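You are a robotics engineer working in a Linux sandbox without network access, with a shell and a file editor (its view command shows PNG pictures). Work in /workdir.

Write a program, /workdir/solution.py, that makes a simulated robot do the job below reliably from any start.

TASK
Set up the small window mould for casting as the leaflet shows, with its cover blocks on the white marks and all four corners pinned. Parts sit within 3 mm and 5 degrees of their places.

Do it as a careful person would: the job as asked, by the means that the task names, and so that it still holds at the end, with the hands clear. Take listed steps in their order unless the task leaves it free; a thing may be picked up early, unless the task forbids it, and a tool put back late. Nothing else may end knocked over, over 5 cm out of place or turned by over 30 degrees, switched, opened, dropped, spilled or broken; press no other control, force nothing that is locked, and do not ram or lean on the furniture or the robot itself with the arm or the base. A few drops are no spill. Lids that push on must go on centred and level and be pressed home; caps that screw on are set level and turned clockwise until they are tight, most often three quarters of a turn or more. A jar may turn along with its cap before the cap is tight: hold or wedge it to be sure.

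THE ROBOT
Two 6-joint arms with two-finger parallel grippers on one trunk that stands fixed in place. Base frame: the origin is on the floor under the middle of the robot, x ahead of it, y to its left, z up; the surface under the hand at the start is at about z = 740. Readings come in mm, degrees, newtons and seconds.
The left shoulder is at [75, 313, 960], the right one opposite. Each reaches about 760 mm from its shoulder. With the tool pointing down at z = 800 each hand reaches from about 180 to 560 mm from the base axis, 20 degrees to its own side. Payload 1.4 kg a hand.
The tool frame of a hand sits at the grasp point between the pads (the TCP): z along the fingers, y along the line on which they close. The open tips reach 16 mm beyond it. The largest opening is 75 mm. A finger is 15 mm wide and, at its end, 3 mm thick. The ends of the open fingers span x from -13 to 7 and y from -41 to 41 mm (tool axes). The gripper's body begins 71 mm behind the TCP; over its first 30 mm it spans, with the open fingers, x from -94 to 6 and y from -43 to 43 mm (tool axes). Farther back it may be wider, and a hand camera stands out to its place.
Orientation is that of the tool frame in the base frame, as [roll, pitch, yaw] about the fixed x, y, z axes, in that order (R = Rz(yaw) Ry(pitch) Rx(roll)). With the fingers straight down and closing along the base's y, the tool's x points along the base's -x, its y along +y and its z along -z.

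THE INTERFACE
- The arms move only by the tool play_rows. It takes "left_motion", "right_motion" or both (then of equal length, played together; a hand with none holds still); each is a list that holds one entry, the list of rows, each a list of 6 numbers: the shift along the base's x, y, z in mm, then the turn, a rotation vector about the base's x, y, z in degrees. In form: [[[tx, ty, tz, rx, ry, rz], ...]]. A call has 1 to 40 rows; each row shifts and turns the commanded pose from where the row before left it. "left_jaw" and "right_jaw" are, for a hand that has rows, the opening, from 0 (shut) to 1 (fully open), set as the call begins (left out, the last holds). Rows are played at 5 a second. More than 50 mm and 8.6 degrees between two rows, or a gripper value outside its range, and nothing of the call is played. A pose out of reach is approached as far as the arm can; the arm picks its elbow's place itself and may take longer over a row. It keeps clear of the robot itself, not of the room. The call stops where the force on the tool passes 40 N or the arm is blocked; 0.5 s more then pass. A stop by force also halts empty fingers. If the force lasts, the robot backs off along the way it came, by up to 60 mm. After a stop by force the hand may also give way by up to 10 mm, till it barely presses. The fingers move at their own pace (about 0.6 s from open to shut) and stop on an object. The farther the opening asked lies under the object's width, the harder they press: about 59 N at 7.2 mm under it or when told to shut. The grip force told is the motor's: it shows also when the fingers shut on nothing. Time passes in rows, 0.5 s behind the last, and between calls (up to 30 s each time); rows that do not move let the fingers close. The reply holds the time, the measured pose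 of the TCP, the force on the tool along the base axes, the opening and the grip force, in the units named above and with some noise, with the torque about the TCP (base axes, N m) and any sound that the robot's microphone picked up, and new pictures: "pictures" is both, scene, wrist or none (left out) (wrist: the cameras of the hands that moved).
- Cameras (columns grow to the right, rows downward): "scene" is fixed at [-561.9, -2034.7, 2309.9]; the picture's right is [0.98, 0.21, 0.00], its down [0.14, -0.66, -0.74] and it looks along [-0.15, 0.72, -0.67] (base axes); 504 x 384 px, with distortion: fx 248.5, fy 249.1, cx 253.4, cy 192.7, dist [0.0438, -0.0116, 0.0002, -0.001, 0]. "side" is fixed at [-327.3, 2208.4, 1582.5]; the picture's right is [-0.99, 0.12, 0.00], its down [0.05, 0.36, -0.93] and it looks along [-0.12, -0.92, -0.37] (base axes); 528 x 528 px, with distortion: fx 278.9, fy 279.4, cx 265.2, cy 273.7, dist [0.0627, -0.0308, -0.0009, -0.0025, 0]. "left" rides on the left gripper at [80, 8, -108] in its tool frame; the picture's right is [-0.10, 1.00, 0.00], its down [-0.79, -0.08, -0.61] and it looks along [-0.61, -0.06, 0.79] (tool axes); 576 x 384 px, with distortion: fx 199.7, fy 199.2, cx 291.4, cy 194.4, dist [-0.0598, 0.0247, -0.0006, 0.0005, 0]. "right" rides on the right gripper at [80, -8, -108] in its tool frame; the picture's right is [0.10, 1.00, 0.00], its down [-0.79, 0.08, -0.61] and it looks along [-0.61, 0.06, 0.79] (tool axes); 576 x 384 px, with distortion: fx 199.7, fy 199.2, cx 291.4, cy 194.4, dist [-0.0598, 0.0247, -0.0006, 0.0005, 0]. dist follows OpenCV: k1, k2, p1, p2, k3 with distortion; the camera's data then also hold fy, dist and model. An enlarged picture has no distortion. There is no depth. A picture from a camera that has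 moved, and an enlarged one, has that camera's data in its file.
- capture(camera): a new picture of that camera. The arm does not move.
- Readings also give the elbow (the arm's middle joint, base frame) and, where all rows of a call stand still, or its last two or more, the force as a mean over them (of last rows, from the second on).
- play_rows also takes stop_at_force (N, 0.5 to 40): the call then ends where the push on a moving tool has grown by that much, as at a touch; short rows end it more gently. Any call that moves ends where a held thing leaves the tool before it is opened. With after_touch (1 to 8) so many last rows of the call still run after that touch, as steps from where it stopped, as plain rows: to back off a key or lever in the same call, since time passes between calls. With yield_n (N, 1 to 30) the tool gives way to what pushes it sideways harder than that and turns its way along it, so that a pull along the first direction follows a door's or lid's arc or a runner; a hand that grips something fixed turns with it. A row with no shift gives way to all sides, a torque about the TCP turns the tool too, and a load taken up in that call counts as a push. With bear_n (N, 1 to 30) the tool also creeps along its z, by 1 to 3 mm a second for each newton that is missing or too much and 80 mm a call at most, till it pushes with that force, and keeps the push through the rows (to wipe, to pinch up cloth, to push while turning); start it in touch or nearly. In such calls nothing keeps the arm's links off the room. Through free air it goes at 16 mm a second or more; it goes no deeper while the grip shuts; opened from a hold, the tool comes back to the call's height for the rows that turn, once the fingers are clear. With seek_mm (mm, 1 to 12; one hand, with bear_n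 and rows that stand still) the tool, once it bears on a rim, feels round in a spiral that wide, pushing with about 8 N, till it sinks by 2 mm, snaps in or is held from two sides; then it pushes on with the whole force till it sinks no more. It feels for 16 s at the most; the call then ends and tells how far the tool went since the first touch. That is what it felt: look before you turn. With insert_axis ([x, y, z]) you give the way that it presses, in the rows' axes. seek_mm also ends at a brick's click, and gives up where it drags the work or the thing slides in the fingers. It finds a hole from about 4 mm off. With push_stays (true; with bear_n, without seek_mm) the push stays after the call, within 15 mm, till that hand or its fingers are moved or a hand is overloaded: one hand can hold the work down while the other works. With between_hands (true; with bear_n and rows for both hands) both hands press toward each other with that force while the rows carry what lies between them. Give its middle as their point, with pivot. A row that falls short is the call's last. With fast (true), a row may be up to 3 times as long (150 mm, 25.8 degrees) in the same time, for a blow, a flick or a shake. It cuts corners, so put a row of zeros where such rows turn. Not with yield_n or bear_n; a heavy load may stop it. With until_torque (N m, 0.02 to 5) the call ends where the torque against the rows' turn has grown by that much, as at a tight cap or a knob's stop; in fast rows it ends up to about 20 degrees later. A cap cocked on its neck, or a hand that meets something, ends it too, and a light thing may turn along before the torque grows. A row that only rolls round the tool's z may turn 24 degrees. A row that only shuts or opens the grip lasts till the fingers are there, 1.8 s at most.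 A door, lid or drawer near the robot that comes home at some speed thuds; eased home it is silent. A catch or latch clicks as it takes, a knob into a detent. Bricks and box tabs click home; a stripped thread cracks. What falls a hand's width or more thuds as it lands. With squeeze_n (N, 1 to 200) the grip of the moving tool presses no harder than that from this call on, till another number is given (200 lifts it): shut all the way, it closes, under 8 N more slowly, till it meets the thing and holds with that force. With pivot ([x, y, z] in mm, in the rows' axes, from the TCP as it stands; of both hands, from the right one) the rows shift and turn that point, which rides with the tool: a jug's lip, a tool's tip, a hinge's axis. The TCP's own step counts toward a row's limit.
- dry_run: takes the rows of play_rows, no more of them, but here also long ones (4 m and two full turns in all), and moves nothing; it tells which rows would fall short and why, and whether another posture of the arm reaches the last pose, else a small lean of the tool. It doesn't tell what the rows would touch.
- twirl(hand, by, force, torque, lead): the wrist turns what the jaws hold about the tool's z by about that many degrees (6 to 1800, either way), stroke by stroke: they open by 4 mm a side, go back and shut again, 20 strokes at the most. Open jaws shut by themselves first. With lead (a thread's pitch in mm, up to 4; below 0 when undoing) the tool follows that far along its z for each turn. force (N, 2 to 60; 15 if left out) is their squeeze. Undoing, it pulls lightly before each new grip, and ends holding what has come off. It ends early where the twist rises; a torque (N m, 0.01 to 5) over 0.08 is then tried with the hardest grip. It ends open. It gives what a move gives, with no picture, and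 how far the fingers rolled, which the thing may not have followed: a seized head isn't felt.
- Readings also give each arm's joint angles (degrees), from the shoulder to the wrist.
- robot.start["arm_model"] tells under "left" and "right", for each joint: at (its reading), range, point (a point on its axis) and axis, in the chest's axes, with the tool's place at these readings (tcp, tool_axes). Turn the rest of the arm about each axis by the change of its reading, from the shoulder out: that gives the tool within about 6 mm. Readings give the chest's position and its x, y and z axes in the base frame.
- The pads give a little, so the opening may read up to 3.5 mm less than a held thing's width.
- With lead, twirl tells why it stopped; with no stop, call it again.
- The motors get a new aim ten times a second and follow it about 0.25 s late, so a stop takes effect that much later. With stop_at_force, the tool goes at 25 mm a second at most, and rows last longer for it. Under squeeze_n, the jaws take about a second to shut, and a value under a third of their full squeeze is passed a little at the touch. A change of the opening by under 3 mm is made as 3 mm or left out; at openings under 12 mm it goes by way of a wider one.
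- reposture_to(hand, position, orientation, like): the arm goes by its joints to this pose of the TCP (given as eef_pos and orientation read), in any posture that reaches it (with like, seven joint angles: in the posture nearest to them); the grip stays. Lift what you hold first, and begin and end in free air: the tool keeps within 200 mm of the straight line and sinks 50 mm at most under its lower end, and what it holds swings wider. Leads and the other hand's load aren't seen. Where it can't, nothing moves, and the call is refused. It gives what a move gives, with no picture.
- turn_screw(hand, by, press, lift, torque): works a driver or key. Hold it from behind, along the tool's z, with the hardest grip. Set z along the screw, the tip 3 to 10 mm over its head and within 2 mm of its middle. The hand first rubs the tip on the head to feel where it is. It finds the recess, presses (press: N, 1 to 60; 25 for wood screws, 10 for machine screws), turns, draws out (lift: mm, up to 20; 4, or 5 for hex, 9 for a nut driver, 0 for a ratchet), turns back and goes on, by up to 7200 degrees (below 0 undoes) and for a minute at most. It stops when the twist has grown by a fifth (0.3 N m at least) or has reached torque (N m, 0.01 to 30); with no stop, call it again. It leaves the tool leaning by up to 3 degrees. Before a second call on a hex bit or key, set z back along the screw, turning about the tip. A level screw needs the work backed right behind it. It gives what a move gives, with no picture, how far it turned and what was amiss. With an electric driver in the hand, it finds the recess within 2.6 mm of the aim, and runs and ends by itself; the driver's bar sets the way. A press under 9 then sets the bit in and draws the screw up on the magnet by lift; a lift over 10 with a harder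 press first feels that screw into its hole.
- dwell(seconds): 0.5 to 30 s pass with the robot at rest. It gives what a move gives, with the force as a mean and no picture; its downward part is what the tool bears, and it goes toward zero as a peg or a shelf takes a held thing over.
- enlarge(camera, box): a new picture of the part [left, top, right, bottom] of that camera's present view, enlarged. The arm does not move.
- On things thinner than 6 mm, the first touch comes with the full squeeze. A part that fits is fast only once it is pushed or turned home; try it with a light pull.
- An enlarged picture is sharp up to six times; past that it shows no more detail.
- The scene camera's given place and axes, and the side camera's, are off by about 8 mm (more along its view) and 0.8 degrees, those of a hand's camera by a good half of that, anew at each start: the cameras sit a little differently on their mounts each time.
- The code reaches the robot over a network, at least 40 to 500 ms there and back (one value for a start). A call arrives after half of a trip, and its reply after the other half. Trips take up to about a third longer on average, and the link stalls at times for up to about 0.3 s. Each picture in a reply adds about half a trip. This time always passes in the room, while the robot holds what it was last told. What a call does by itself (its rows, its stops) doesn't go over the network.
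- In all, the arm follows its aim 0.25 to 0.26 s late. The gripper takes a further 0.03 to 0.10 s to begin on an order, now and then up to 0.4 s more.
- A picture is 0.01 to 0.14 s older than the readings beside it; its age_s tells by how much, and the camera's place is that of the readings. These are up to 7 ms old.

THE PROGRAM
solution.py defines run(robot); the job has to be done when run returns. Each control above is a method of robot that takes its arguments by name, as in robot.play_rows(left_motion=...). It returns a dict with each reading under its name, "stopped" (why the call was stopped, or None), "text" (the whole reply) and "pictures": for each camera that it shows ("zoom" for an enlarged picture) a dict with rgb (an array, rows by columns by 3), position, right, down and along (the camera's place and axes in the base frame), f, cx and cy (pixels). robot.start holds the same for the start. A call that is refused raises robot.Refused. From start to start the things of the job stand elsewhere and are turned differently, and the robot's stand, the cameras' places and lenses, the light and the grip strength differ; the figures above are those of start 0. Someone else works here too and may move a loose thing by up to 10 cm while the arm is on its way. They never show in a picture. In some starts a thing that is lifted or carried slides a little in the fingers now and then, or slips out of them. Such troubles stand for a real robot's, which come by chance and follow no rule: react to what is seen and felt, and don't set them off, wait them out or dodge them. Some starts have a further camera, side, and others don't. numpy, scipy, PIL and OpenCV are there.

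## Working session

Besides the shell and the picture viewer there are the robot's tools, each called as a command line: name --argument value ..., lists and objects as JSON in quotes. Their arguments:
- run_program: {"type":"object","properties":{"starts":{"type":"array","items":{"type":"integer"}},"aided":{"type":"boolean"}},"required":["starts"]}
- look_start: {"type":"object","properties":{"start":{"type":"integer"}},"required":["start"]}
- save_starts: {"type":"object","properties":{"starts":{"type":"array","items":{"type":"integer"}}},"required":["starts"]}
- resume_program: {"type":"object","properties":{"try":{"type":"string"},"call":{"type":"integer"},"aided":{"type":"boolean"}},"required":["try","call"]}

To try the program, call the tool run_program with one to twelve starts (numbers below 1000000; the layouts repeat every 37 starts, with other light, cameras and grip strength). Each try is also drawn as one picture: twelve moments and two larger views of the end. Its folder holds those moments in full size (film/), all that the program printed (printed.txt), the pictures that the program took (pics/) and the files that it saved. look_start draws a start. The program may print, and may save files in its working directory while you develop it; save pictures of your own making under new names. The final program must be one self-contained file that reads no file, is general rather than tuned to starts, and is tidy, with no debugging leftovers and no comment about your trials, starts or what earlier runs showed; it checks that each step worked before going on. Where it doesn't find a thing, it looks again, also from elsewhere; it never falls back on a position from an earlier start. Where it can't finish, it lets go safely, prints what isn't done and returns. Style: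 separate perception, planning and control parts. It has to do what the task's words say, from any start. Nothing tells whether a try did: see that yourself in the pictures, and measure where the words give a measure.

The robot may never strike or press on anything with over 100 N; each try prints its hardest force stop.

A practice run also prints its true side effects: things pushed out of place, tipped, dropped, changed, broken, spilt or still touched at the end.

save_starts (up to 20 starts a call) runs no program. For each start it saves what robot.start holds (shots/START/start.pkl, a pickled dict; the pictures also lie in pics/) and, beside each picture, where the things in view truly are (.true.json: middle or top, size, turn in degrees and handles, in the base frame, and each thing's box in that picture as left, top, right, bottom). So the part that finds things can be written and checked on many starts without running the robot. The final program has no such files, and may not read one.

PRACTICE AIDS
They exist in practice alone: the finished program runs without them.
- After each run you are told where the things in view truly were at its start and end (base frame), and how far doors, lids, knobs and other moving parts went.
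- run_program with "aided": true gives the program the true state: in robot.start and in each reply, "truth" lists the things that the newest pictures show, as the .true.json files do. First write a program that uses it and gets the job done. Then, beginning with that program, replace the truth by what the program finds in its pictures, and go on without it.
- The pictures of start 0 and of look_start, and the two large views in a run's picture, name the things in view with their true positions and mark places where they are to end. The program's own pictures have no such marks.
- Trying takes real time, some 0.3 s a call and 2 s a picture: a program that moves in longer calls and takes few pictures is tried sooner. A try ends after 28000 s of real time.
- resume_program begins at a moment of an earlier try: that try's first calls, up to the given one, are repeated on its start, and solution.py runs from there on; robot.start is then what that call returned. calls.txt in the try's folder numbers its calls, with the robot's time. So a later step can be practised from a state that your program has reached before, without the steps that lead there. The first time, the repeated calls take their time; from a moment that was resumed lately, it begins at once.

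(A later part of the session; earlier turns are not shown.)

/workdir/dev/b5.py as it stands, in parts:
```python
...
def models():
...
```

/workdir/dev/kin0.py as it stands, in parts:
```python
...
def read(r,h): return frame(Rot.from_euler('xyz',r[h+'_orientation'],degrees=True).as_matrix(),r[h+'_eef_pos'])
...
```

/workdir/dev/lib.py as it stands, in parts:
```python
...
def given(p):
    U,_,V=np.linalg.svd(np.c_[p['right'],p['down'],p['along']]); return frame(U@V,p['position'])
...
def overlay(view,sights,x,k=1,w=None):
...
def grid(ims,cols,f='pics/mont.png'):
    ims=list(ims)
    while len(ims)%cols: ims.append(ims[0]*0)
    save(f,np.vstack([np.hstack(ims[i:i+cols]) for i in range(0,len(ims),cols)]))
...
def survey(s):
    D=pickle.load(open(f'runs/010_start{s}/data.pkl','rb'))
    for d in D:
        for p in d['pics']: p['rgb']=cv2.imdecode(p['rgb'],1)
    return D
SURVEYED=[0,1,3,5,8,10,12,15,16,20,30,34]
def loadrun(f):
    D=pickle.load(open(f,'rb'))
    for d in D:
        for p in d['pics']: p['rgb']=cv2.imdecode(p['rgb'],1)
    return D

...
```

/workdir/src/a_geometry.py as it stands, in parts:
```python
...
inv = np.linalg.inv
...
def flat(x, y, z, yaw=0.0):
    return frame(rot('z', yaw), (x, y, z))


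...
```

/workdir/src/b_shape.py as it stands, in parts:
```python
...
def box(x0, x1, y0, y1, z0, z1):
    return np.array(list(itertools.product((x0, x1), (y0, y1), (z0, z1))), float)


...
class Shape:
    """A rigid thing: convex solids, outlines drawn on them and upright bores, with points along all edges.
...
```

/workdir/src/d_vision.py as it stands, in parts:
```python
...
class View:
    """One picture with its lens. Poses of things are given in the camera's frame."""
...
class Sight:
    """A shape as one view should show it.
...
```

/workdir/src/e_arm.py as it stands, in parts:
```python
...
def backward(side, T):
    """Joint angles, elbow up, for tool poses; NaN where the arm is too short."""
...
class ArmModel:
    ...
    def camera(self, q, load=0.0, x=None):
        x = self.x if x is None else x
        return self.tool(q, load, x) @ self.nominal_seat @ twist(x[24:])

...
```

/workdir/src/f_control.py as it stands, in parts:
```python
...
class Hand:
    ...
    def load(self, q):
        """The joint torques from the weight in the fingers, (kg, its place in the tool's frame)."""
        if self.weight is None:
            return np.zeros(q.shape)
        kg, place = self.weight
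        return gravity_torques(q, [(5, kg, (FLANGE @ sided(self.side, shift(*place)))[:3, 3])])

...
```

```bash
cd /workdir; cat src/f_control.py dev/lib.py dev/mk0.py dev/a3.py dev/b3.py dev/b6.py
```

```text
# ============================================================================ control: one hand

def camera_pose(picture):
    U, _, V = np.linalg.svd(np.c_[picture['right'], picture['down'], picture['along']])
    return frame(U @ V, picture['position'])


def between(A, B, count):
    """Poses on the straight way from A to B, without A."""
    way = step(A, B)
    return np.array([stepped(A, way * (i + 1) / count) for i in range(count)])


class Hand:
    """Moves one arm. Poses are true ones in the mould's frame; q are joint readings.

    The joints stick, so fine moves carry a dither that is just strong enough to free them.
    """

    DITHER, DITHER_PER_TORQUE = np.array([0.55, 0.35, -0.62, 0.46, 0.5, 0.38]), np.array([0, 0.095, 0, 0, 0, 0])
    STIFFNESS = np.array([1.4, 1.4, 1.4, 0.17, 0.17, 0.17])
    FULL_OPENING = 75.0

    def __init__(self, robot, side):
        self.robot, self.side = robot, side
        self._read(robot.start)
        self.aim, self.bias = self.reading, np.zeros(6)
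        self.model = ArmModel(side, inv(self.reading) @ camera_pose(robot.start['pictures'][side]))
        self.weight = None

    def _read(self, reply):
        turn = Rotation.from_euler('xyz', reply[self.side + '_orientation'], degrees=True)
        self.reading = frame(turn.as_matrix(), reply[self.side + '_eef_pos'])
        self.q = backward(self.side, self.reading)
        self.opening, self.reply = reply[self.side + '_opening'], reply

    def load(self, q):
        """The joint torques from the weight in the fingers, (kg, its place in the tool's frame)."""
        if self.weight is None:
            return np.zeros(q.shape)
        kg, place = self.weight
        return gravity_torques(q, [(5, kg, (FLANGE @ sided(self.side, shift(*place)))[:3, 3])])

    @property
    def tool(self):
        return self.model.tool(self.q, self.load(self.q))

    def joints(self, poses):
        return self.model.joints(poses, self.load(self.model.joints(poses)))

    def _play(self, aims, **options):
        for first in range(0, len(aims), 40):
            rows = []
            for pose in forward(self.side, aims[first:first + 40]):
                rows.append(step(self.aim, pose).round(1))
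                self.aim = stepped(self.aim, rows[-1])
            self._read(self.robot.play_rows(**{self.side + '_motion': [np.array(rows).tolist()]}, **options))
            if self.reply['stopped']:
                print('STOPPED', self.reply['stopped'])

    def _aims(self, path, borne=1.0):
        return path + self.bias - np.reshape(borne, (-1, 1)) * self.load(path) / self.STIFFNESS

    def travel(self, path, pace=30.0, **options):
        """A plain move from where the arm aims now through joint readings."""
        corners = np.vstack([backward(self.side, self.aim), self._aims(np.atleast_2d(path))])
        fine = np.vstack([corners[:1]] + [np.linspace(a, b, 21)[1:] for a, b in zip(corners, corners[1:])])
        poses = forward(self.side, fine)
        turns = norm(rotvec(poses[1:, :3, :3] @ poses[:-1, :3, :3].transpose(0, 2, 1)), axis=1)
        sizes = np.max([norm(np.diff(poses[:, :3, 3], axis=0), axis=1), 5 * turns, 5 * np.abs(np.diff(fine, axis=0)).max(1)], 0)
        way = np.r_[0, np.cumsum(sizes + 1e-6)]
        speeds = np.ones(int(way[-1] / pace) + 3)
        speeds[[0, -2, -1]] = 0.4, 0.5, 0.15
        marks = np.cumsum(speeds) / speeds.sum() * way[-1]
        self._play(np.stack([np.interp(marks, way, column) for column in fine.T], 1), **options)

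    def glide(self, path, borne=1.0, rest=8, **options):
        """A slow, dithered move with one row for each of the joint readings."""
        aims = self._aims(path, borne)
        aims = np.vstack([aims, np.tile(aims[-1], (rest, 1))])
        torques = np.abs(gravity_torques(path[-1], LINK_MASSES) + self.load(path[-1]))
        beat = (-1.0) ** np.arange(len(aims)) * np.r_[np.linspace(1.25, 0.8, len(aims) - 2), 0.45, 0]
        self._play(aims + beat[:, None] * (self.DITHER + self.DITHER_PER_TORQUE * torques), **options)

    def settle(self, pose, tolerance=1.0, tries=4):
        """Comes to rest at a pose in free air."""
        goal = self.joints(pose)
        for attempt in range(tries):
            self.glide(goal[None], rest=14)
            self.bias = self.bias + (goal - self.q) * (0.8 if attempt == 0 else 0.5)
            miss = step(self.tool, pose)
            if norm(miss[:3]) < tolerance and norm(miss[3:]) < tolerance / 2:
                break
        return miss

    def look_again(self):
        self._play(backward(self.side, self.aim)[None], pictures='wrist')

    def set_jaw(self, width, **options):
        rows = [[0.0] * 6] * 2
        self._read(self.robot.play_rows(**{self.side + '_motion': [rows], self.side + '_jaw': min(width / self.FULL_OPENING, 1.0)}, **options))
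import glob,os,pickle,json,time,sys
_root=os.path.dirname(os.path.dirname(os.path.abspath(__file__)))
for _f in sorted(glob.glob(_root+'/src/*.py')): exec(compile(open(_f).read(),_f,'exec'))
np.set_printoptions(precision=2,suppress=True,linewidth=170)
def loadpic(f):
    d=json.load(open(f.replace('.png','.json')))
    for k in ('position','right','down','along'): d[k]=np.array(d[k])
    d['rgb']=cv2.imread(f)[:,:,::-1].copy()
    return d
def given(p):
    U,_,V=np.linalg.svd(np.c_[p['right'],p['down'],p['along']]); return frame(U@V,p['position'])
def save(f,rgb): cv2.imwrite(f,np.ascontiguousarray(rgb[:,:,::-1]))
def overlay(view,sights,x,k=1,w=None):
    im=cv2.resize(view.rgb,None,fx=k,fy=k,interpolation=cv2.INTER_CUBIC); n=0
    for s in sights:
        if s.view is not view: continue
        if not s.choose(x): continue
        st,ex=s.scan(4); good=(st*np.exp(-.5*(ex/.7)**2)).max(1)>.3
        for u,g in zip(s.pixels,good):
            a,b=np.rint((u+.5)*k-.5).astype(int); im[b:b+(2 if k>1 else 1),a:a+(2 if k>1 else 1)]=(0,255,0) if g else (255,0,0)
    return im
def grid(ims,cols,f='pics/mont.png'):
    ims=list(ims)
    while len(ims)%cols: ims.append(ims[0]*0)
    save(f,np.vstack([np.hstack(ims[i:i+cols]) for i in range(0,len(ims),cols)]))
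def fit_geometry(builder,P,fixed,obs,widths=(2.5,2,1.5,1,1,.8),prior=1.5,blockers=lambda o:[],verbose=True):
    """obs: list of dict(views=[View], rel=pose in camera)."""
    P=dict(P); names=[k for k in P if k not in fixed]
    for width in widths:
        B=Shape(*builder(P)); V0=B.corners; dV=[]
        for k in names:
            Q=dict(P);Q[k]+=.01; dV.append((corners_of(*builder(Q))-V0)/.01)
        dV=np.array(dV); dP=dV[:,B.ends[:,0]]*(1-B.fraction)[None,:,None]+dV[:,B.ends[:,1]]*B.fraction[None,:,None]
        H=np.eye(len(names))/prior**2; g=np.zeros(len(names)); keep=[]; sup=[]; rs=[]
        for o in obs:
            Js=[];Ks=[];ws=[];ms=[]
            for v in o['views']:
                s=Sight(v,B,lambda x:o['rel']@twist(x),blockers(o))
                if not s.choose(np.zeros(6)): continue
                J=np.stack([s.offsets(.001*c)/.001 for c in np.eye(6)],1)
                K=np.stack([((v.project(carry(o['rel'],B.points[s.index]+.01*d[s.index]))-s.pixels)*s.normal).sum(1)/.01 for d in dP],1)
                st,ex=s.scan(int(3*width)+2); w=st*np.exp(-.5*(ex/width)**2); k=w.argmax(1); r=np.arange(len(k))
                Js.append(J);Ks.append(K);ws.append(w[r,k]);ms.append(np.clip(ex[r,k],-20,20))
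            if not Js: continue
            J,K,w,m=np.vstack(Js),np.vstack(Ks),np.hstack(ws),np.hstack(ms)
            A=inv(J.T@(J*w[:,None])+np.eye(6)*.1); Bm=J.T@(K*w[:,None]); b=J.T@(w*m)
            H+=K.T@(K*w[:,None])-Bm.T@A@Bm; g+=K.T@(w*m)-Bm.T@A@b; keep.append((o,A,Bm,b)); sup.append(np.mean(w>.3)); rs.append(np.sqrt((w*m*m).sum()/w.sum()))
        d=np.linalg.solve(H,g)*1.3
        for k,x in zip(names,d): P[k]+=x
        for o,A,Bm,b in keep: o['rel']=o['rel']@twist(A@(b*1.3-Bm@d))
        if verbose: print('w',width,'sup',np.mean(sup).round(3),'rms',np.mean(rs).round(3),'maxstep',np.abs(d).max().round(2))
    sg=np.sqrt(np.diag(inv(H)))
    print(', '.join(f'{k}={P[k]:.2f}'+(f'(±{s:.2f})' if s>.1 else '') for k,s in zip(names,sg)))
    return P
def survey(s):
    D=pickle.load(open(f'runs/010_start{s}/data.pkl','rb'))
    for d in D:
        for p in d['pics']: p['rgb']=cv2.imdecode(p['rgb'],1)
    return D
SURVEYED=[0,1,3,5,8,10,12,15,16,20,30,34]
def loadrun(f):
    D=pickle.load(open(f,'rb'))
    for d in D:
        for p in d['pics']: p['rgb']=cv2.imdecode(p['rgb'],1)
    return D

def corners_of(S,O=(),bores=()): return np.vstack(list(S)+list(O)+[ring(x,y,z,r) for _,x,y,*e,r in bores for z in e])
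# builds solution.py = src + calibrated start-0 models + an experiment
import sys; sys.path.insert(0,'dev')
import os,pickle,glob,numpy as np
if not os.path.exists('dev/m0.pkl'):
    from b5 import *
    pickle.dump({h:(m.x,m.robot_place) for h,m in models().items()},open('dev/m0.pkl','wb'))
M=pickle.load(open('dev/m0.pkl','rb'))
src=''.join(open(f).read() for f in sorted(glob.glob('src/[a-f]*.py')))
src+='\nimport pickle,contextlib\nnp.set_printoptions(precision=2,suppress=True,linewidth=170)\nM0='+repr({h:(x.tolist(),p.tolist()) for h,(x,p) in M.items()})+'''
def hands0(robot):
    H={h:Hand(robot,h) for h in SIDES}
    for h,a in H.items():
        a.model.x,a.model.robot_place=map(np.array,M0[h]); a.glide(a.q[None],rest=15); a.aim=a.reading
    return H
DOWN=np.diag([-1.,1,-1])
def W(p,yaw=0,tilt=0,roll=0,spin=0): return frame(rot('z',yaw)@rot('y',-tilt)@rot('x',roll)@DOWN@rot('z',spin),np.array(p,float)-(330,150,745))
def pack(p): return {k:(cv2.imencode('.png',v)[1] if k=='rgb' else v) for k,v in p.items()}
def run(robot):
    data=[]
    with open('log.txt','w') as f, contextlib.redirect_stdout(f):
        try: experiment(robot,hands0(robot),data)
        finally: pickle.dump(data,open('data.pkl','wb'))
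'''
open('solution.py','w').write(src+open(sys.argv[1]).read())
import sys; sys.path.insert(0,'dev')
from lib import *
P0=dict(px=150,py=185,pt=5,mx=92.5,my=100,mw=16.5,ml=13,cx=72.5,cy=110,ct=3,ctx=5,ch=32,nz=20,nw=7,nc=2.5,ncz=2.5,b1=22,b2=66,dx=127.5,dy=110,dr=3.5,dh=11,dt=16,dtr=1.5,qx0=58,qx1=68,qy0=96,qy1=106,qh=40,qt=48,qi=4,qj=0.01)
def base(p):
    g=type('o',(),p)
    S=[box(-g.px,g.px,-g.py,g.py,-g.pt,0)];O=[]
    for sx in(1,-1):
        m=np.array([sx,1,1])
        S.append(box(g.cx-g.ctx,g.cx,-g.cy,g.cy,0,g.nz)*m)
        S.append(box(-g.cx,g.cx,g.cy-g.ct,g.cy,0,g.ch)*[1,sx,1])
        ys=[-g.b2,-g.b1,g.b1,g.b2]
        for a,b in zip([None]+ys,ys+[None]):
            L=[(-g.cy,g.nz),(-g.cy,g.ch)] if a is None else [(a+g.nw,g.nz),(a+g.nw,g.ch-g.ncz),(a+g.nw+g.nc,g.ch)]
            R=[(g.cy,g.nz),(g.cy,g.ch)] if b is None else [(b-g.nw,g.nz),(b-g.nw,g.ch-g.ncz),(b-g.nw-g.nc,g.ch)]
            S.append(prism(L+R,g.cx-g.ctx,g.cx)*m)
        for sy in(1,-1):
            m=np.array([sx,sy,1])
            S.append(lathe(g.dx,g.dy,[(0,g.dr),(g.dh,g.dr),(g.dt,g.dtr)])*m)
            S.append(np.vstack([box(g.qx0,g.qx1,g.qy0,g.qy1,0,g.qh),box(g.qx0+g.qj,g.qx1-g.qi,g.qy0+g.qj,g.qy1-g.qi,g.qt,g.qt)[::2]])*m)
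            O.append(np.array([(g.mx+a*g.mw,g.my+b*g.ml,0.1) for a,b in((1,1),(1,-1),(-1,-1),(-1,1))])*m)
    return S,O
if __name__=='__main__':
    t=time.time();B=Shape(*base(P0));print(time.time()-t,len(B.points))
    V=pickle.load(open('dev/views0.pkl','rb'))
    W=flat(372,125,745,0); ims=[]
    for d in V[:6]+V[22:28]:
        p=d['pics'][0]; v=View(p); C=given(p)
        s=Sight(v,B,lambda x:inv(C@twist(x))@W)
        t=time.time();f=Fit([s],[6,6,6,2.5,2.5,2.5]);print(f.x,f.sigma,f.count,f.support,time.time()-t)
        ims.append(overlay(v,[s],f.x))
    grid(ims,3)
import sys; sys.path.insert(0,'dev')
from a3 import *
from kin0 import fk,ik,read,joints
P=dict(px=149.8,py=184.8,pt=4.6,mx=92.5,my=100,mw=16.1,ml=13.1,cx=72.5,cy=110,ct=2.9,ctx=3,ch=31.9,nz=19.3,nw=6.5,nc=2,ncz=3,b1=22,b2=66,dx=127.5,dy=110,dr=3.5,dh=11,dt=16,dtr=1.4,qx0=59,qx1=69,qy0=96.5,qy1=106.5,qh=36,qt=44,qi=4,qj=.01)
B=Shape(*base(P),spacing=1.5)
GR=Shape([np.array([(6,0,18),(-10,-6,18),(-10,6,18),(4,-45,-68),(4,45,-68),(-90,45,-68),(-90,-45,-68)],float),box(-94,12,-70,70,-140,-62)],spacing=50)
MARKS=np.array([(92.5,100),(92.5,-100),(-92.5,-100),(-92.5,100)])
def on_plane(v,C,px,z):
    d=v.rays(px)@C[:3,:3].T; return C[:3,3]+d*((z-C[2,3])/np.minimum(d[:,2],-1e-3))[:,None]
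def marks(v,C):
    g=cv2.GaussianBlur(v.image.min(2),(0,0),.8); back=cv2.medianBlur(g.astype(np.uint8),41).astype(np.float32)
    n,lab,st,cen=cv2.connectedComponentsWithStats(((g>1.45*back+10)&(g>130)).astype(np.uint8)); out=[]
    for i in range(1,n):
        if st[i,4]<12: continue
        u=cen[i]; p=on_plane(v,C,[u,u+(1,0),u+(0,1)],745); area=st[i,4]*norm(np.cross(p[1]-p[0],p[2]-p[0]))
        m=(lab==i).astype(np.uint8); rim=cv2.dilate(m,np.ones((13,13)))>cv2.dilate(m,np.ones((5,5)))
        dark=np.percentile(g[rim],80)/np.percentile(g[lab==i],70)
        if 150<area<1500 and dark<.68 and 100<p[0,0]<800: out.append((p[0,:2],area,dark))
    return out
def find_base(v,C,blk):
    M=sorted(marks(v,C),key=lambda m:-min(m[1],700)*(1-m[2]))[:5]; hyp=[]
    for (a,*_),(b,*_) in itertools.combinations(M,2):
        for i,j in itertools.permutations(range(4),2):
            if i>1: continue
            d=MARKS[j]-MARKS[i]
            if abs(norm(b-a)/norm(d)-1)>.13: continue
            yaw=np.degrees(np.arctan2(*(b-a)[::-1])-np.arctan2(*d[::-1])); R=rot('z',yaw)[:2,:2]
            c=(a+b)/2-R@(MARKS[i]+MARKS[j])/2; W=flat(*c,745,wrap(yaw,180))
            ms=carry(W,np.c_[MARKS,np.zeros(4)])[:,:2]
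            hyp.append((sum(max(0,1-norm(ms-m[0],axis=1).min()/35) for m in M),W))
    best=None
    for sc,W in sorted(hyp,key=lambda h:-h[0])[:8]:
        s=Sight(v,B,lambda x:inv(C)@W@twist(x),blk,gap=4); f=Fit([s],[8,8,10,2.5,2.5,3])
        W=W@twist(f.x); f=Fit([s],[3,3,4,1,1,1]); W=W@twist(f.x)
        if best is None or f.support>best[0]: best=(f.support,W,len(M),len(hyp))
        if f.support>.7: break
    return best
if __name__=='__main__':
    out={}
    for s in SURVEYED:
        D=survey(s); t=time.time(); line=[]
        for i in (3,4,8,9):
            d=D[i]; p=d['pics'][0]; v=View(p); C=given(p); blk=[(GR,inv(C)@read(d['r'],d['h']),3)]
            b=find_base(v,C,blk)
            if b is None: line.append('none'); continue
            rel=inv(C)@b[1]
            ss=[Sight(View(q),B,lambda x,q=q:inv(given(q))@C@rel@twist(x),[(GR,inv(given(q))@read(d['r'],d['h']),3)]) for q in d['pics'][1:3]]
            f=Fit(ss,[1,1,2,.5,.5,.5]); W=C@rel@twist(f.x)
            line.append(f'{b[0]:.2f}/{f.support:.2f} {W[:3,3].round()} {yaw_of(W):.0f}'); out[s,i]=(rel@twist(f.x),f.cov,f.support)
        print(s,' | '.join(line),round(time.time()-t,1))
    pickle.dump(out,open('dev/survey_base.pkl','wb'))
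import sys; sys.path.insert(0,'dev')
from b5 import *
M=models(); D=loadrun('runs/011_start0/data.pkl')
G=lambda p:type('o',(),p)
def block(p):
    g=G(p); return [prism([(s*g.b,0),(0,0),(s*g.bt,g.h),(s*g.g,g.h),(0,g.h-g.d)],-g.a,g.a) for s in(1,-1)],[]
def pin(p):
    g=G(p); return [lathe(0,0,[(g.l,g.R),(g.L,g.R)]),lathe(0,0,[(0,g.t),(g.c,g.r),(g.l,g.r)])],[]
def longw(p):
    g=G(p); S=[box(-g.L,g.L,0,g.t,0,g.h),box(-g.L,g.L,0,g.w,0,g.f)]+[box(s*g.l0,s*g.L,0,g.lw,g.lz,g.h) for s in(1,-1)]
    return S,[],[(1,s*g.dx,g.dy,0,g.f,g.dr) for s in(1,-1)]+[(2+i,s*g.px,g.py,g.lz,g.h,g.pr) for i,s in enumerate((1,-1))]
def shortw(p):
    g=G(p); S=[box(-g.L,g.L,0,g.w,g.tz,g.h),box(-g.l,g.l,0,g.t,0,g.tz),box(-g.fl,g.fl,0,g.fw,0,g.f)]
    return S,[],[(0,s*g.px,g.py,g.tz,g.h,g.pr) for s in(1,-1)]
def corefr(p):
    g=G(p); return [box(-g.a,g.a,s*g.b,s*(g.b-g.t),0,g.h) for s in(1,-1)]+[box(s*g.a,s*(g.a-g.t),-g.b,g.b,0,g.h) for s in(1,-1)]+[box(-g.c,g.c,-g.b,g.b,g.cz,g.ch)],[]
Wd=lambda x,y,z,yaw:flat(x-330,y-150,z-745,yaw)
lying=lambda x,y,yaw:Wd(x,y,749,yaw)@frame(rot('y',90))@shift(0,0,-23)
JOBS={'block':(block,dict(a=10,b=13.5,bt=13.5,h=17,g=7,d=8),['a'],'block',[Wd(468,-134,740,119),Wd(469,-389,740,-109),Wd(503,-193,740,153)]),
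 'pin':(pin,dict(L=46,l=28,R=9,r=4,c=8,t=1.5),['L'],'pin',[lying(x,y,yaw+a) for x,y,yaw in((563,276,94),(405,652,-30),(651,529,87)) for a in(0,90,180,270)]),
 'long':(longw,dict(L=176,t=3,h=50,w=27,f=3,l0=150,lw=27,lz=47,dx=110,dy=15,dr=4.5,px=163,py=15,pr=4.7),['L'],'wall',[Wd(363,503,740,-4)@shift(0,-13.5,0),Wd(378,587,740,179)@shift(0,-13.5,0)]),
 'short':(shortw,dict(L=139.5,w=26,tz=50,h=53,l=112,t=3,fl=112.01,fw=26.01,f=3,px=127.5,py=14,pr=4.7),['L'],'wall',[Wd(326,393,740,6)@shift(0,-13,0),Wd(320,448,740,0)@shift(0,-13,0)]),
 'frame':(corefr,dict(a=110,b=72.5,t=3,h=18,c=7,cz=8,ch=18),['a','ch'],'frame',[Wd(613,76,740,-91)])}
name=sys.argv[1]; builder,P0,fixed,tag,poses=JOBS[name]; Sh=Shape(*builder(P0)); obs=[]
for d in D:
    if d['tag']!=tag: continue
    h=d['h']; q=backward(h,read(d['r'],h)); C=M[h].camera(q); C0=given(d['pics'][0]); seat=M[h].seat
    vs=[]
    for p in d['pics'][1:] if tag!='wall' else d['pics'][1::2]:
        v=View(p); v.turn=inv(given(p))@C0; vs.append(v)
    for T in poses:
        rel=inv(C)@T
        ss=[Sight(v,Sh,lambda x,v=v:v.turn@rel@twist(x),[(GR,v.turn@inv(seat),3)]) for v in vs]
        if sum(s.choose(np.zeros(6)) for s in ss)<40: continue
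        f=Fit(ss,[2,2,2,1,1,1.5] if name not in('pin',) else [2,2,2,2,2,.1]); print(name,f.count,round(f.support,2),f.x)
        if f.support>(.35 if name!='pin' else .2): obs.append(dict(views=vs,rel=rel@twist(f.x),seat=seat))
import lib
src=open('dev/lib.py').read(); src=src[src.index('def fit_geometry'):src.index('def survey')].replace("lambda x:o['rel']@twist(x),blockers(o)","lambda x:v.turn@o['rel']@twist(x),[(GR,v.turn@inv(o['seat']),3)]").replace("carry(o['rel'],","carry(v.turn@o['rel'],")
exec(src)
P=fit_geometry(builder,P0,fixed,obs,widths=(5,4,3,2,1.5,1,1,.8) if name in('block','pin') else (2.5,2,1.5,1,1,.8),verbose=True)
Sh=Shape(*builder(P)); ims=[]
for o in obs[::max(1,len(obs)//6)][:6]:
    v=max(o['views'],key=lambda v:Sight(v,Sh,lambda x:v.turn@o['rel']).choose(0))
    ims.append(overlay(v,[Sight(v,Sh,lambda x:v.turn@o['rel'],[(GR,v.turn@inv(o['seat']),3)])],np.zeros(6)))
grid(ims,3,f'pics/fit_{name}.png')
```

```bash
cd /workdir; export OMP_NUM_THREADS=1; cat > dev/g1.py <<'E'
import sys; sys.path.insert(0,'dev')
from lib import *
s=int(sys.argv[1]); D=survey(s)
print([ (d['h'],np.round(d['r'][d['h']+'_eef_pos']),np.round(d['r'][d['h']+'_orientation']),len(d['pics'])) for d in D])
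grid([d['pics'][0]['rgb'] for d in D[:9]],3)
E
python dev/g1.py 0; python - <<'E'
import pickle,numpy as np
L=pickle.load(open('/workdir/dev/layouts.pkl','rb'))
b,t=L[0]; print(b)
for x in t: print(x['name'],np.round(x['centre']),x.get('yaw'),x.get('tilt'),np.round(x['size']))
E
ls shots | head -50; ls shots/0 shots/0/pics
```

```text
[('left', array([323., 479., 990.]), array([ 180.,    5., -154.]), 4), ('left', array([518., 419., 982.]), array([-180.,   20., -165.]), 4), ('left', array([499., 149., 976.]), array([-180.,   19.,  160.]), 3), ('left', array([333., 148., 990.]), array([-180.,    5.,  150.]), 3), ('left', array([379.,  55., 932.]), array([180.,   9., 111.]), 3), ('right', array([ 327., -400.,  988.]), array([180.,   5., 160.]), 4), ('right', array([ 519., -401.,  983.]), array([-180.,   20.,  168.]), 4), ('right', array([ 501., -118.,  983.]), array([ 180.,   20., -160.]), 3), ('right', array([333., -77., 985.]), array([ 180.,    5., -141.]), 3), ('right', array([380.,  15., 932.]), array([-180.,   15., -110.]), 3)]
(330, 150)
cover block [ 469. -389.  748.] -109.0 0 [20. 28. 17.]
cover block [ 468. -134.  748.] 119.0 0 [20. 28. 17.]
cover block [ 503. -193.  748.] 153.0 0 [20. 28. 17.]
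cover block [ 374. -412.  748.] 154.0 0 [20. 28. 17.]
short grille bar [ 259. -112.  762.] 9.0 0 [200.  12.  12.]
short grille bar [ 265. -150.  762.] 9.0 0 [200.  12.  12.]
short grille bar [ 271. -187.  762.] 9.0 0 [200.  12.  12.]
short grille bar [ 277. -225.  762.] 9.0 0 [200.  12.  12.]
ribbed rod [ 282. -262.  759.] 9.0 0 [270.   6.   6.]
ribbed rod [ 288. -300.  759.] 9.0 0 [270.   6.   6.]
core frame [613.  76. 749.] -91.0 0 [220. 145.  18.]
long mould wall [363. 503. 765.] -4.0 0 [352.  27.  50.]
long mould wall [369. 589. 765.] 180.0 0 [352.  27.  50.]
short mould wall [326. 393. 767.] 6.0 0 [279.  26.  53.]
short mould wall [320. 448. 767.] 0.0 0 [279.  26.  53.]
corner pin [405. 652. 749.] -30.0 91 [18. 18. 46.]
corner pin [563. 276. 749.] 94.0 91 [18. 18. 46.]
bar rest [ 274. -206.  751.] -81.0 0 [220. 156.  23.]
cast ventilator [ 780. -300.  765.] -94.0 0 [300. 225.  50.]
pin block [540. 415. 757.] -90.0 0 [84. 84. 34.]
corner pin [652. 316. 749.] -110.0 91 [18. 18. 46.]
corner pin [651. 529. 749.] 87.0 91 [18. 18. 46.]
mould pallet [330. 150. 764.] -90.0 0 [370. 300.  49.]
0
1
10
11
12
13
14
15
16
17
18
19
2
20
21
22
23
24
25
26
27
28
29
3
30
31
32
33
34
35
36
4
5
6
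7
8
9
shots/0:
pics
start.pkl

shots/0/pics:
000_left.json
000_left.png
000_left.true.json
000_right.json
000_right.png
000_right.true.json
000_scene.json
000_scene.png
000_scene.true.json
000_side.json
000_side.png
000_side.true.json
```

View /workdir/pics/mont.png

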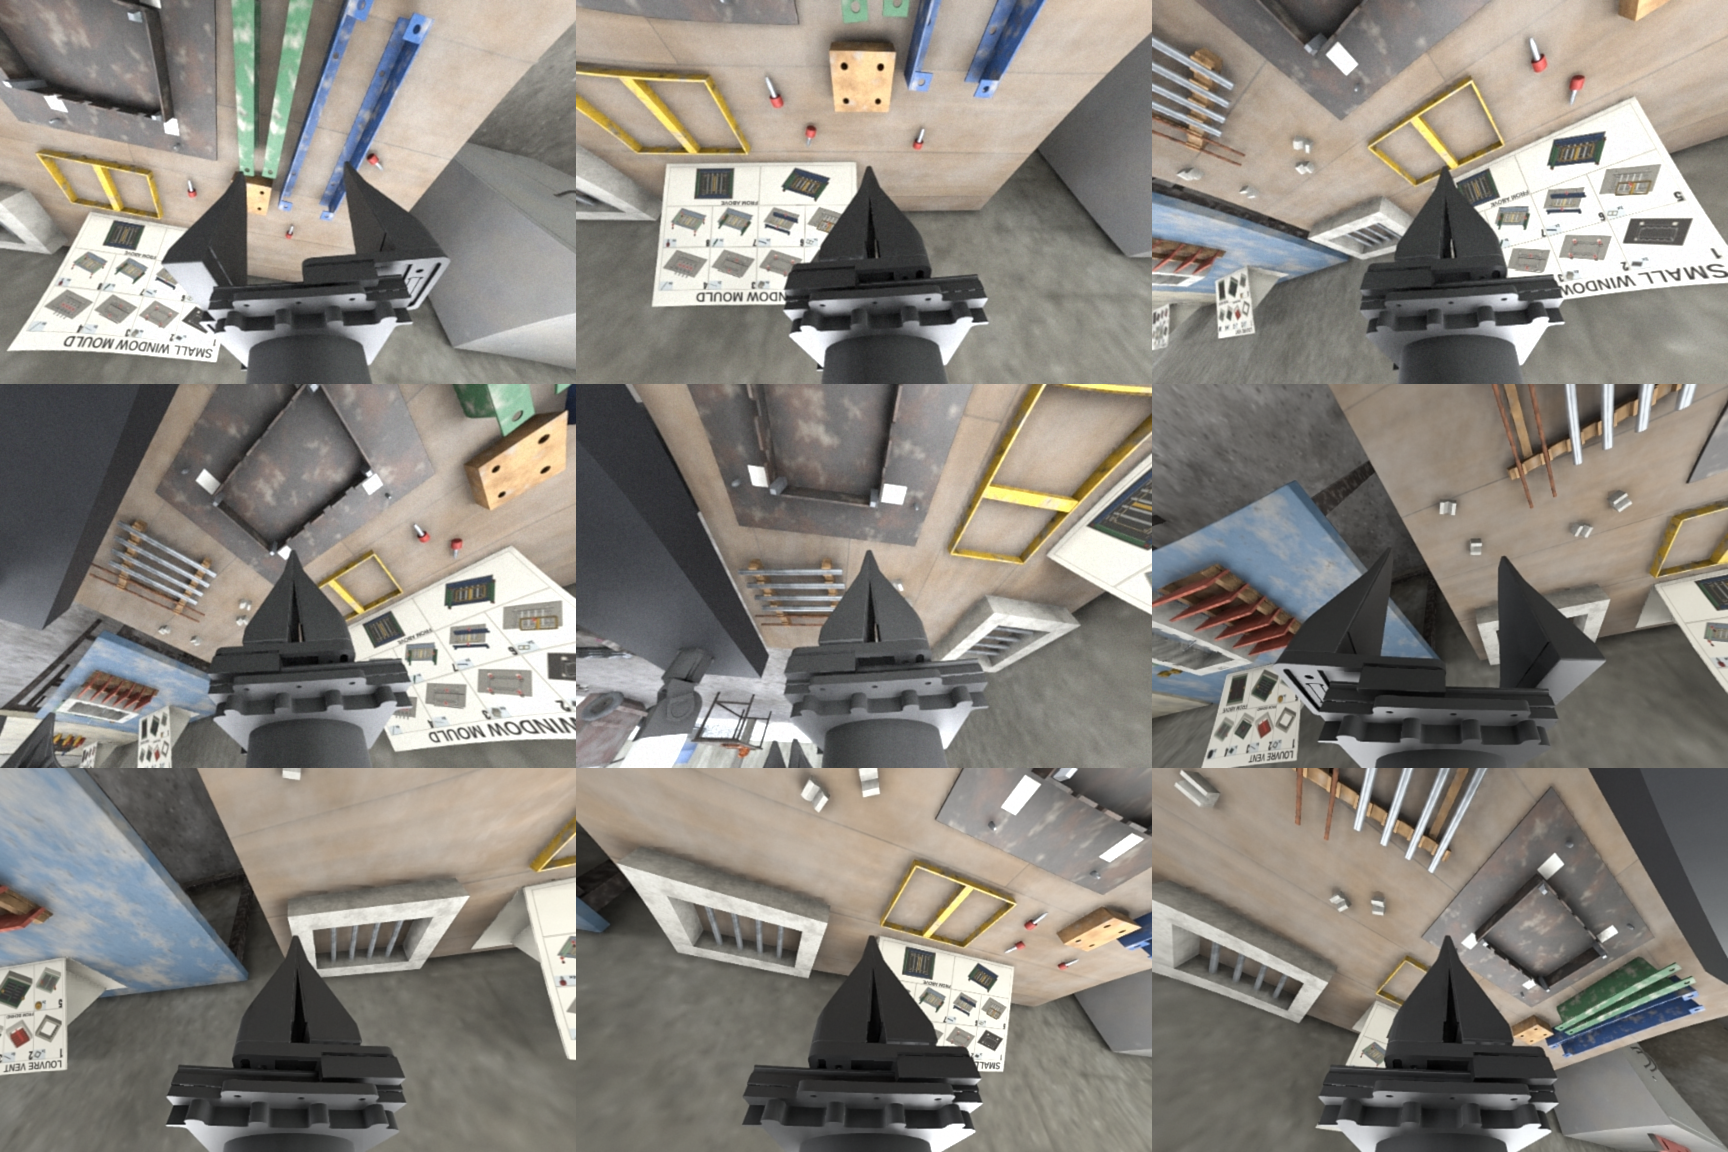

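```bash
cd /workdir; export OMP_NUM_THREADS=1; cat > dev/g2.py <<'E'
import sys; sys.path.insert(0,'dev')
from lib import *
i=int(sys.argv[1])
grid([survey(s)[i]['pics'][0]['rgb'][:300] for s in SURVEYED],3,f'pics/mont{i}.png')
E
python dev/g2.py 0; python dev/g2.py 5
```

```text
(no output)
```

View /workdir/pics/mont0.png

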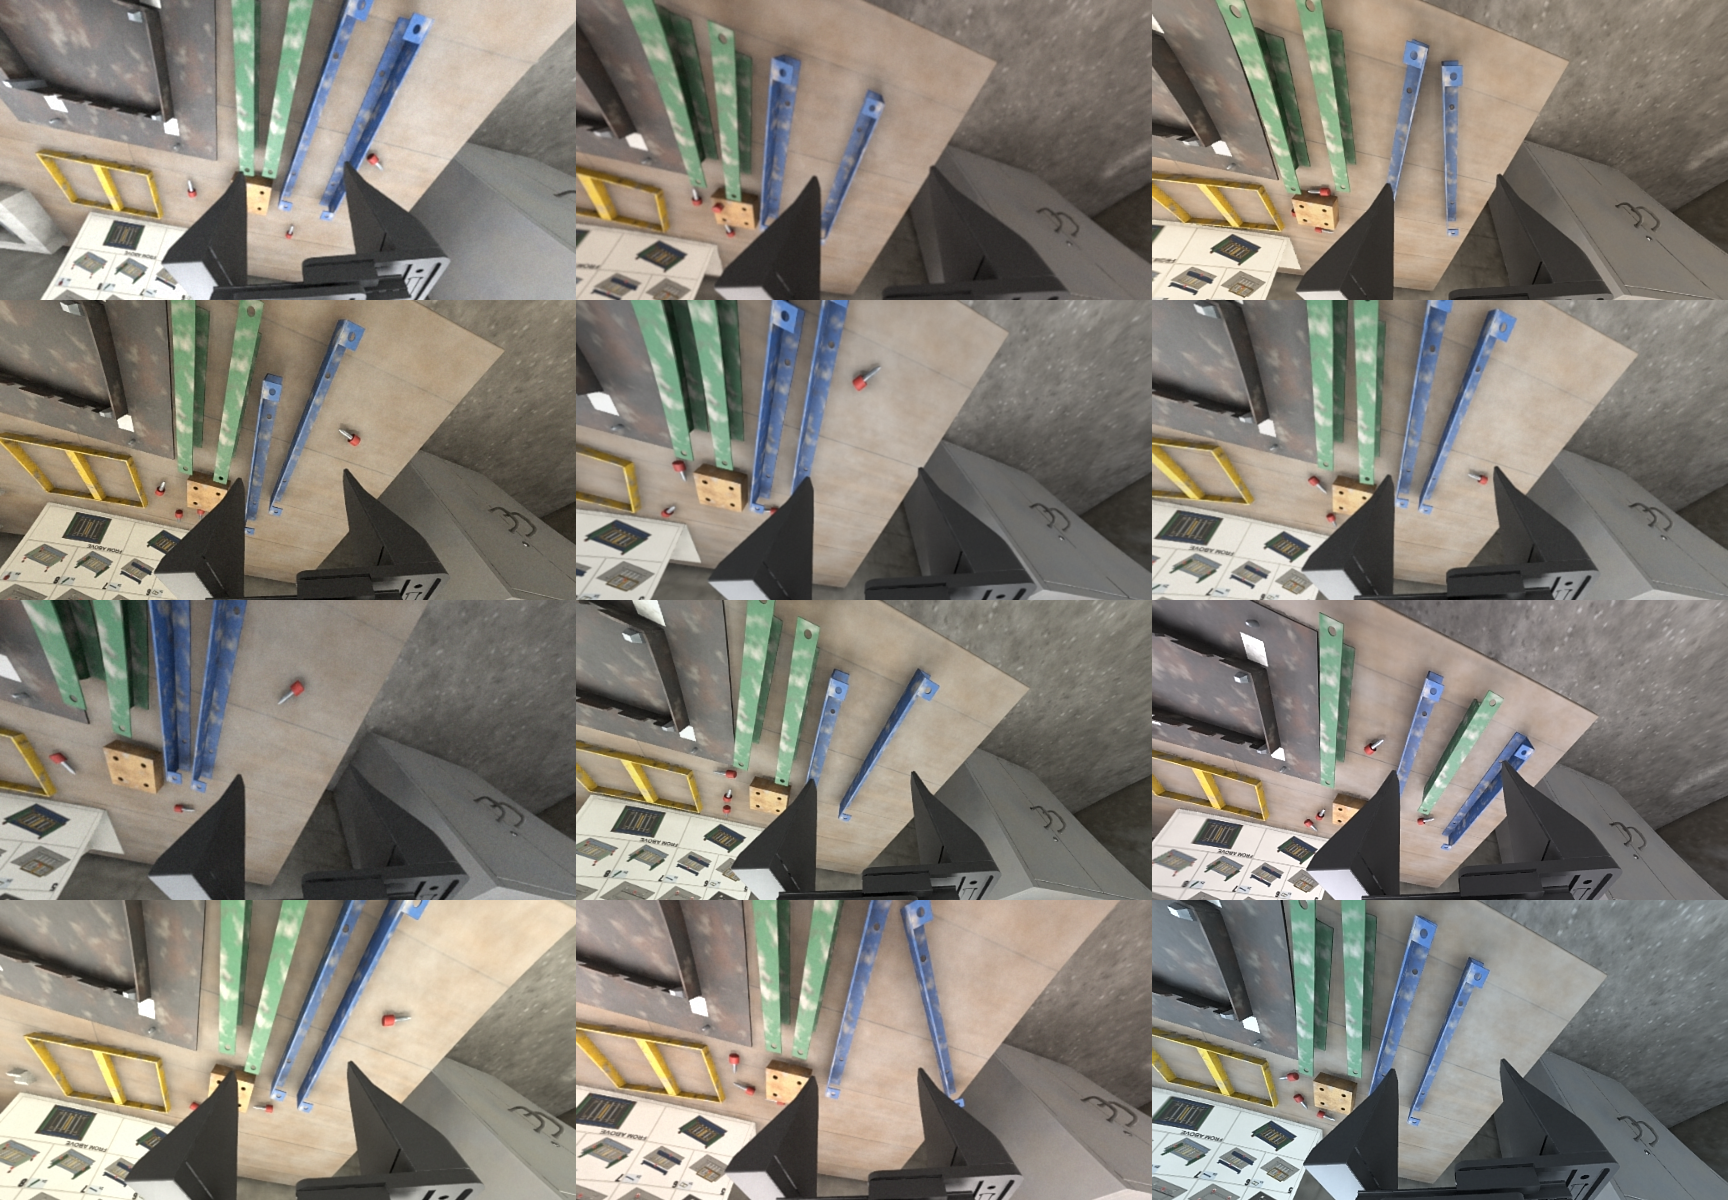

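View /workdir/pics/mont5.png

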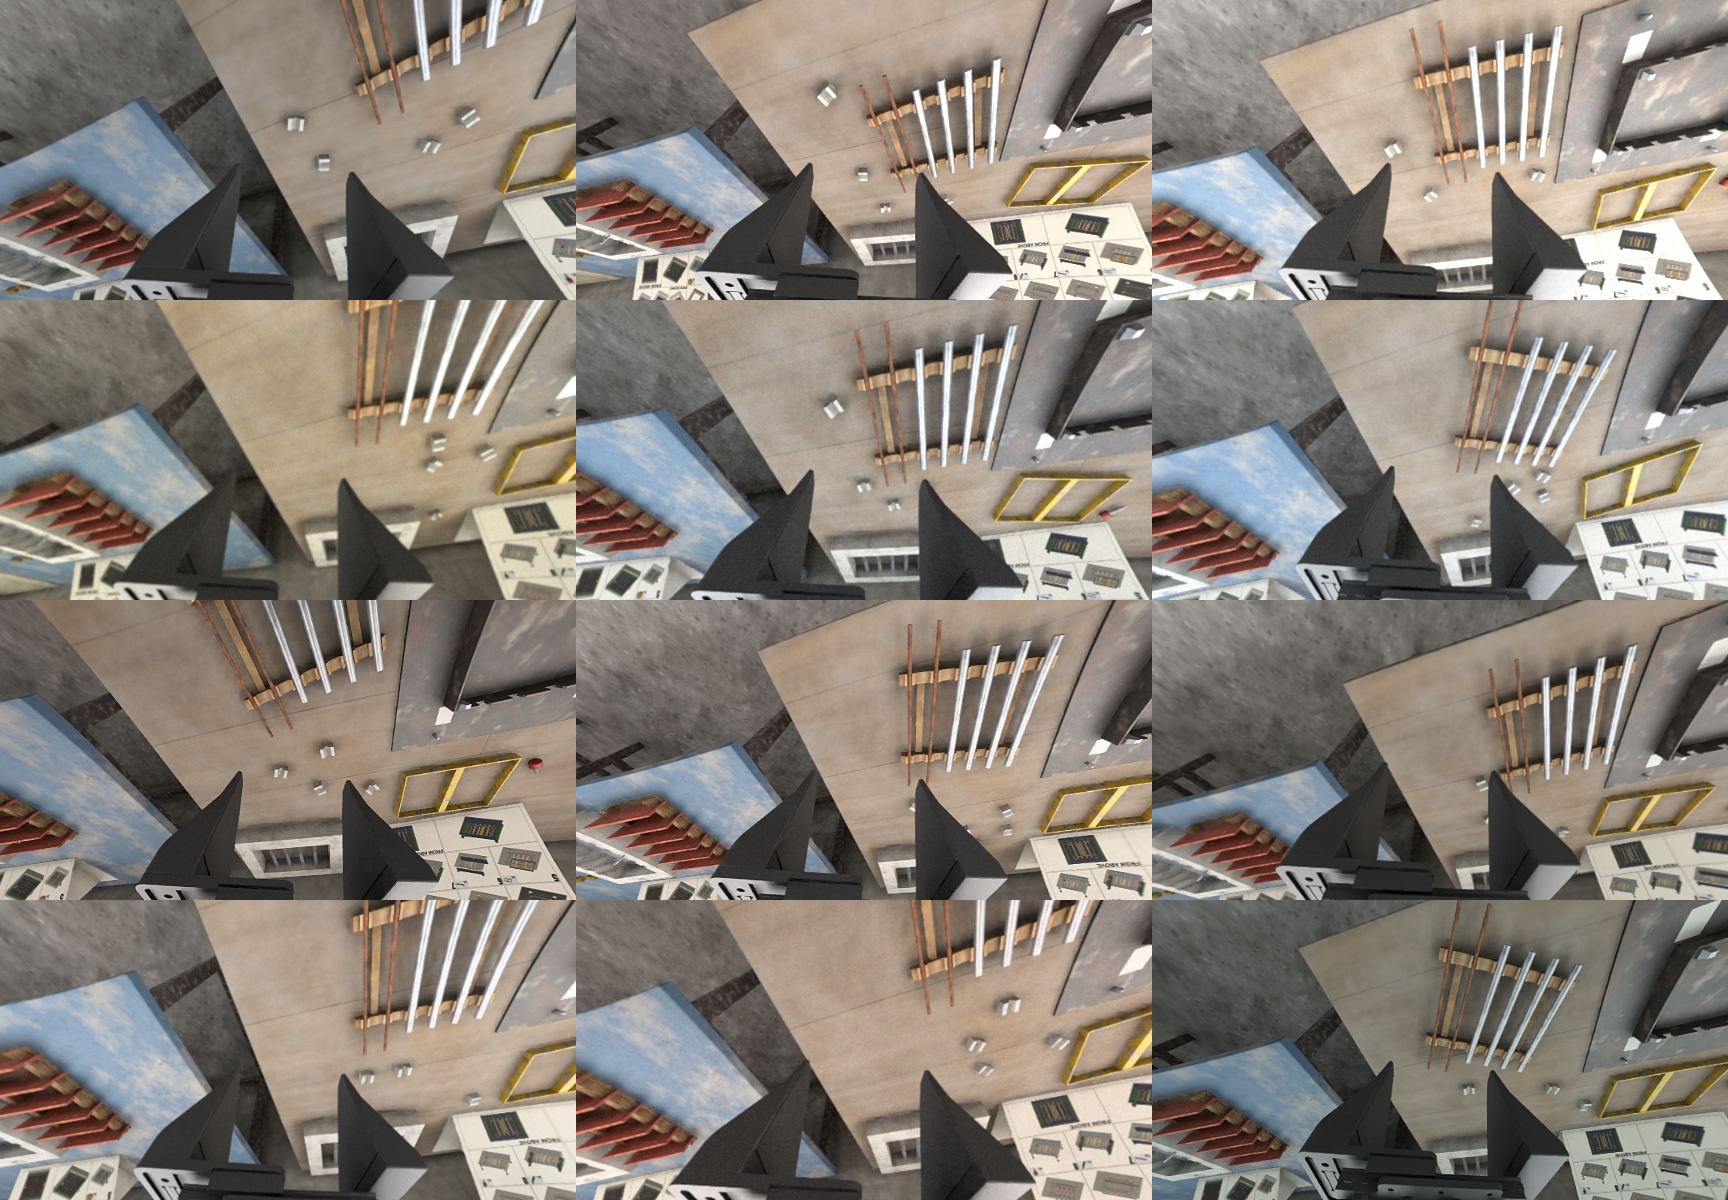

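```bash
cd /workdir; export OMP_NUM_THREADS=1; cat dev/b5.py | head -30; cat > dev/g3.py <<'E'
import sys; sys.path.insert(0,'dev')
from lib import *
D=loadrun('runs/011_start0/data.pkl')
for i,d in enumerate(D): print(i,d['tag'],d['h'],len(d['pics']),[p['rgb'].shape[:2] for p in d['pics']][:2],end=' | ')
print()
import glob
P=[]
for s in range(37):
    r=pickle.load(open(f'shots/{s}/start.pkl','rb')); P.append(np.r_[r['left_eef_pos'],r['right_eef_pos']])
P=np.array(P); print(P.min(0),P.max(0))
E
python dev/g3.py
```

```text
import sys; sys.path.insert(0,'dev')
from b3 import *
V=pickle.load(open('dev/views0.pkl','rb')); P_,rels=pickle.load(open('dev/basefit.pkl','rb'))
for d,r in zip(V,rels): r=r.copy(); r[:3,3]*=.9985; d['rel']=r
def models():
    out={}
    for h in SIDES:
        S=[d for i,d in enumerate(V) if d['h']==h and i!=21]
        m=ArmModel(h,inv(read(S[0]['r'],h))@given(S[0]['pics'][0])); m.robot_place=inv(flat(340,135,745,5))
        for d in S:
            q=backward(h,read(d['r'],h)); C=inv(d['rel']); t=time.time()
            e=step(m.camera(q)@inv(m.seat),C@inv(m.seat)); sg=np.sqrt(np.diag(m.camera_spread(q)))
            m.learn(q,0,C,np.diag([.15,.15,.15,.04,.04,.04])**2)
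            if __name__=='__main__': print(h,e,sg,round(time.time()-t,2))
        out[h]=m
        if __name__=='__main__': print(m.x.reshape(5,6)); print(np.abs(m.joints(m.tool(q))-q).max())
    return out
if __name__=='__main__':
    models()
    for s in SURVEYED:
        D=survey(s); print(s,max(np.abs(backward(d['h'],read(d['r'],d['h']))-joints(d['r'],d['h'])).max() for d in D).round(2),end='; ')
0 grip left 3 [(384, 576), (384, 576)] | 1 grip left 3 [(384, 576), (384, 576)] | 2 grip left 3 [(384, 576), (384, 576)] | 3 grip left 3 [(384, 576), (384, 576)] | 4 grip left 3 [(384, 576), (384, 576)] | 5 grip left 3 [(384, 576), (384, 576)] | 6 grip left 3 [(384, 576), (384, 576)] | 7 own left 4 [(384, 576), (384, 576)] | 8 own left 4 [(384, 576), (384, 576)] | 9 own left 4 [(384, 576), (384, 576)] | 10 own left 4 [(384, 576), (384, 576)] | 11 own left 4 [(384, 576), (384, 576)] | 12 wall left 4 [(384, 576), (384, 576)] | 13 wall left 4 [(384, 576), (384, 576)] | 14 wall left 4 [(384, 576), (384, 576)] | 15 wall left 4 [(384, 576), (384, 576)] | 16 wall left 4 [(384, 576), (384, 576)] | 17 wall left 4 [(384, 576), (384, 576)] | 18 wall left 4 [(384, 576), (384, 576)] | 19 wall left 4 [(384, 576), (384, 576)] | 20 wall left 4 [(384, 576), (384, 576)] | 21 wall left 4 [(384, 576), (384, 576)] | 22 wall left 4 [(384, 576), (384, 576)] | 23 wall left 4 [(384, 576), (384, 576)] | 24 pin left 2 [(384, 576), (384, 576)] | 25 pin left 2 [(384, 576), (384, 576)] | 26 pin left 2 [(384, 576), (384, 576)] | 27 pin left 2 [(384, 576), (384, 576)] | 28 pin left 2 [(384, 576), (384, 576)] | 29 pin left 2 [(384, 576), (384, 576)] | 30 pin left 2 [(384, 576), (384, 576)] | 31 pin left 2 [(384, 576), (384, 576)] | 32 pin left 2 [(384, 576), (384, 576)] | 33 block right 2 [(384, 576), (384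, 576)] | 34 block right 2 [(384, 576), (384, 576)] | 35 block right 2 [(384, 576), (384, 576)] | 36 block right 2 [(384, 576), (384, 576)] | 37 block right 2 [(384, 576), (384, 576)] | 38 block right 2 [(384, 576), (384, 576)] | 39 block right 2 [(384, 576), (384, 576)] | 40 block right 2 [(384, 576), (384, 576)] | 41 block right 2 [(384, 576), (384, 576)] | 42 block right 2 [(384, 576), (384, 576)] | 43 rack right 4 [(384, 576), (384, 576)] | 44 rack right 4 [(384, 576), (384, 576)] | 45 rack right 4 [(384, 576), (384, 576)] | 46 rack right 4 [(384, 576), (384, 576)] | 47 frame right 4 [(384, 576), (384, 576)] | 48 frame right 4 [(384, 576), (384, 576)] | 49 frame right 4 [(384, 576), (384, 576)] | 
[ 202.7   59.9  953.7  246.6 -481.9  951.9] [ 371.4  572.6 1013.9  399.   -60.8 1021.2]
```

```bash
cd /workdir; export OMP_NUM_THREADS=1; cat > dev/g3.py <<'E'
import sys; sys.path.insert(0,'dev')
from b5 import *
M=models()
D=loadrun('runs/011_start0/data.pkl')
RK=flat(274-330,-206-150,-5,9)
rack=Shape([box(s*62,s*78,-110,110,0,14) for s in(1,-1)]+[box(-62,62,s*67,s*83,0,10) for s in (1,-1)])
ims=[]
for d in D[43:47]:
    h=d['h']; q=backward(h,read(d['r'],h)); C=M[h].camera(q); C0=given(d['pics'][0])
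    for p in (d['pics'][0],d['pics'][2]):
        v=View(p); t=inv(given(p))@C0
        ims.append(overlay(v,[Sight(v,rack,lambda x:t@inv(C)@RK)],np.zeros(6)))
grid(ims[:6],2)
E
python dev/g3.py
```

```text
(no output)
```

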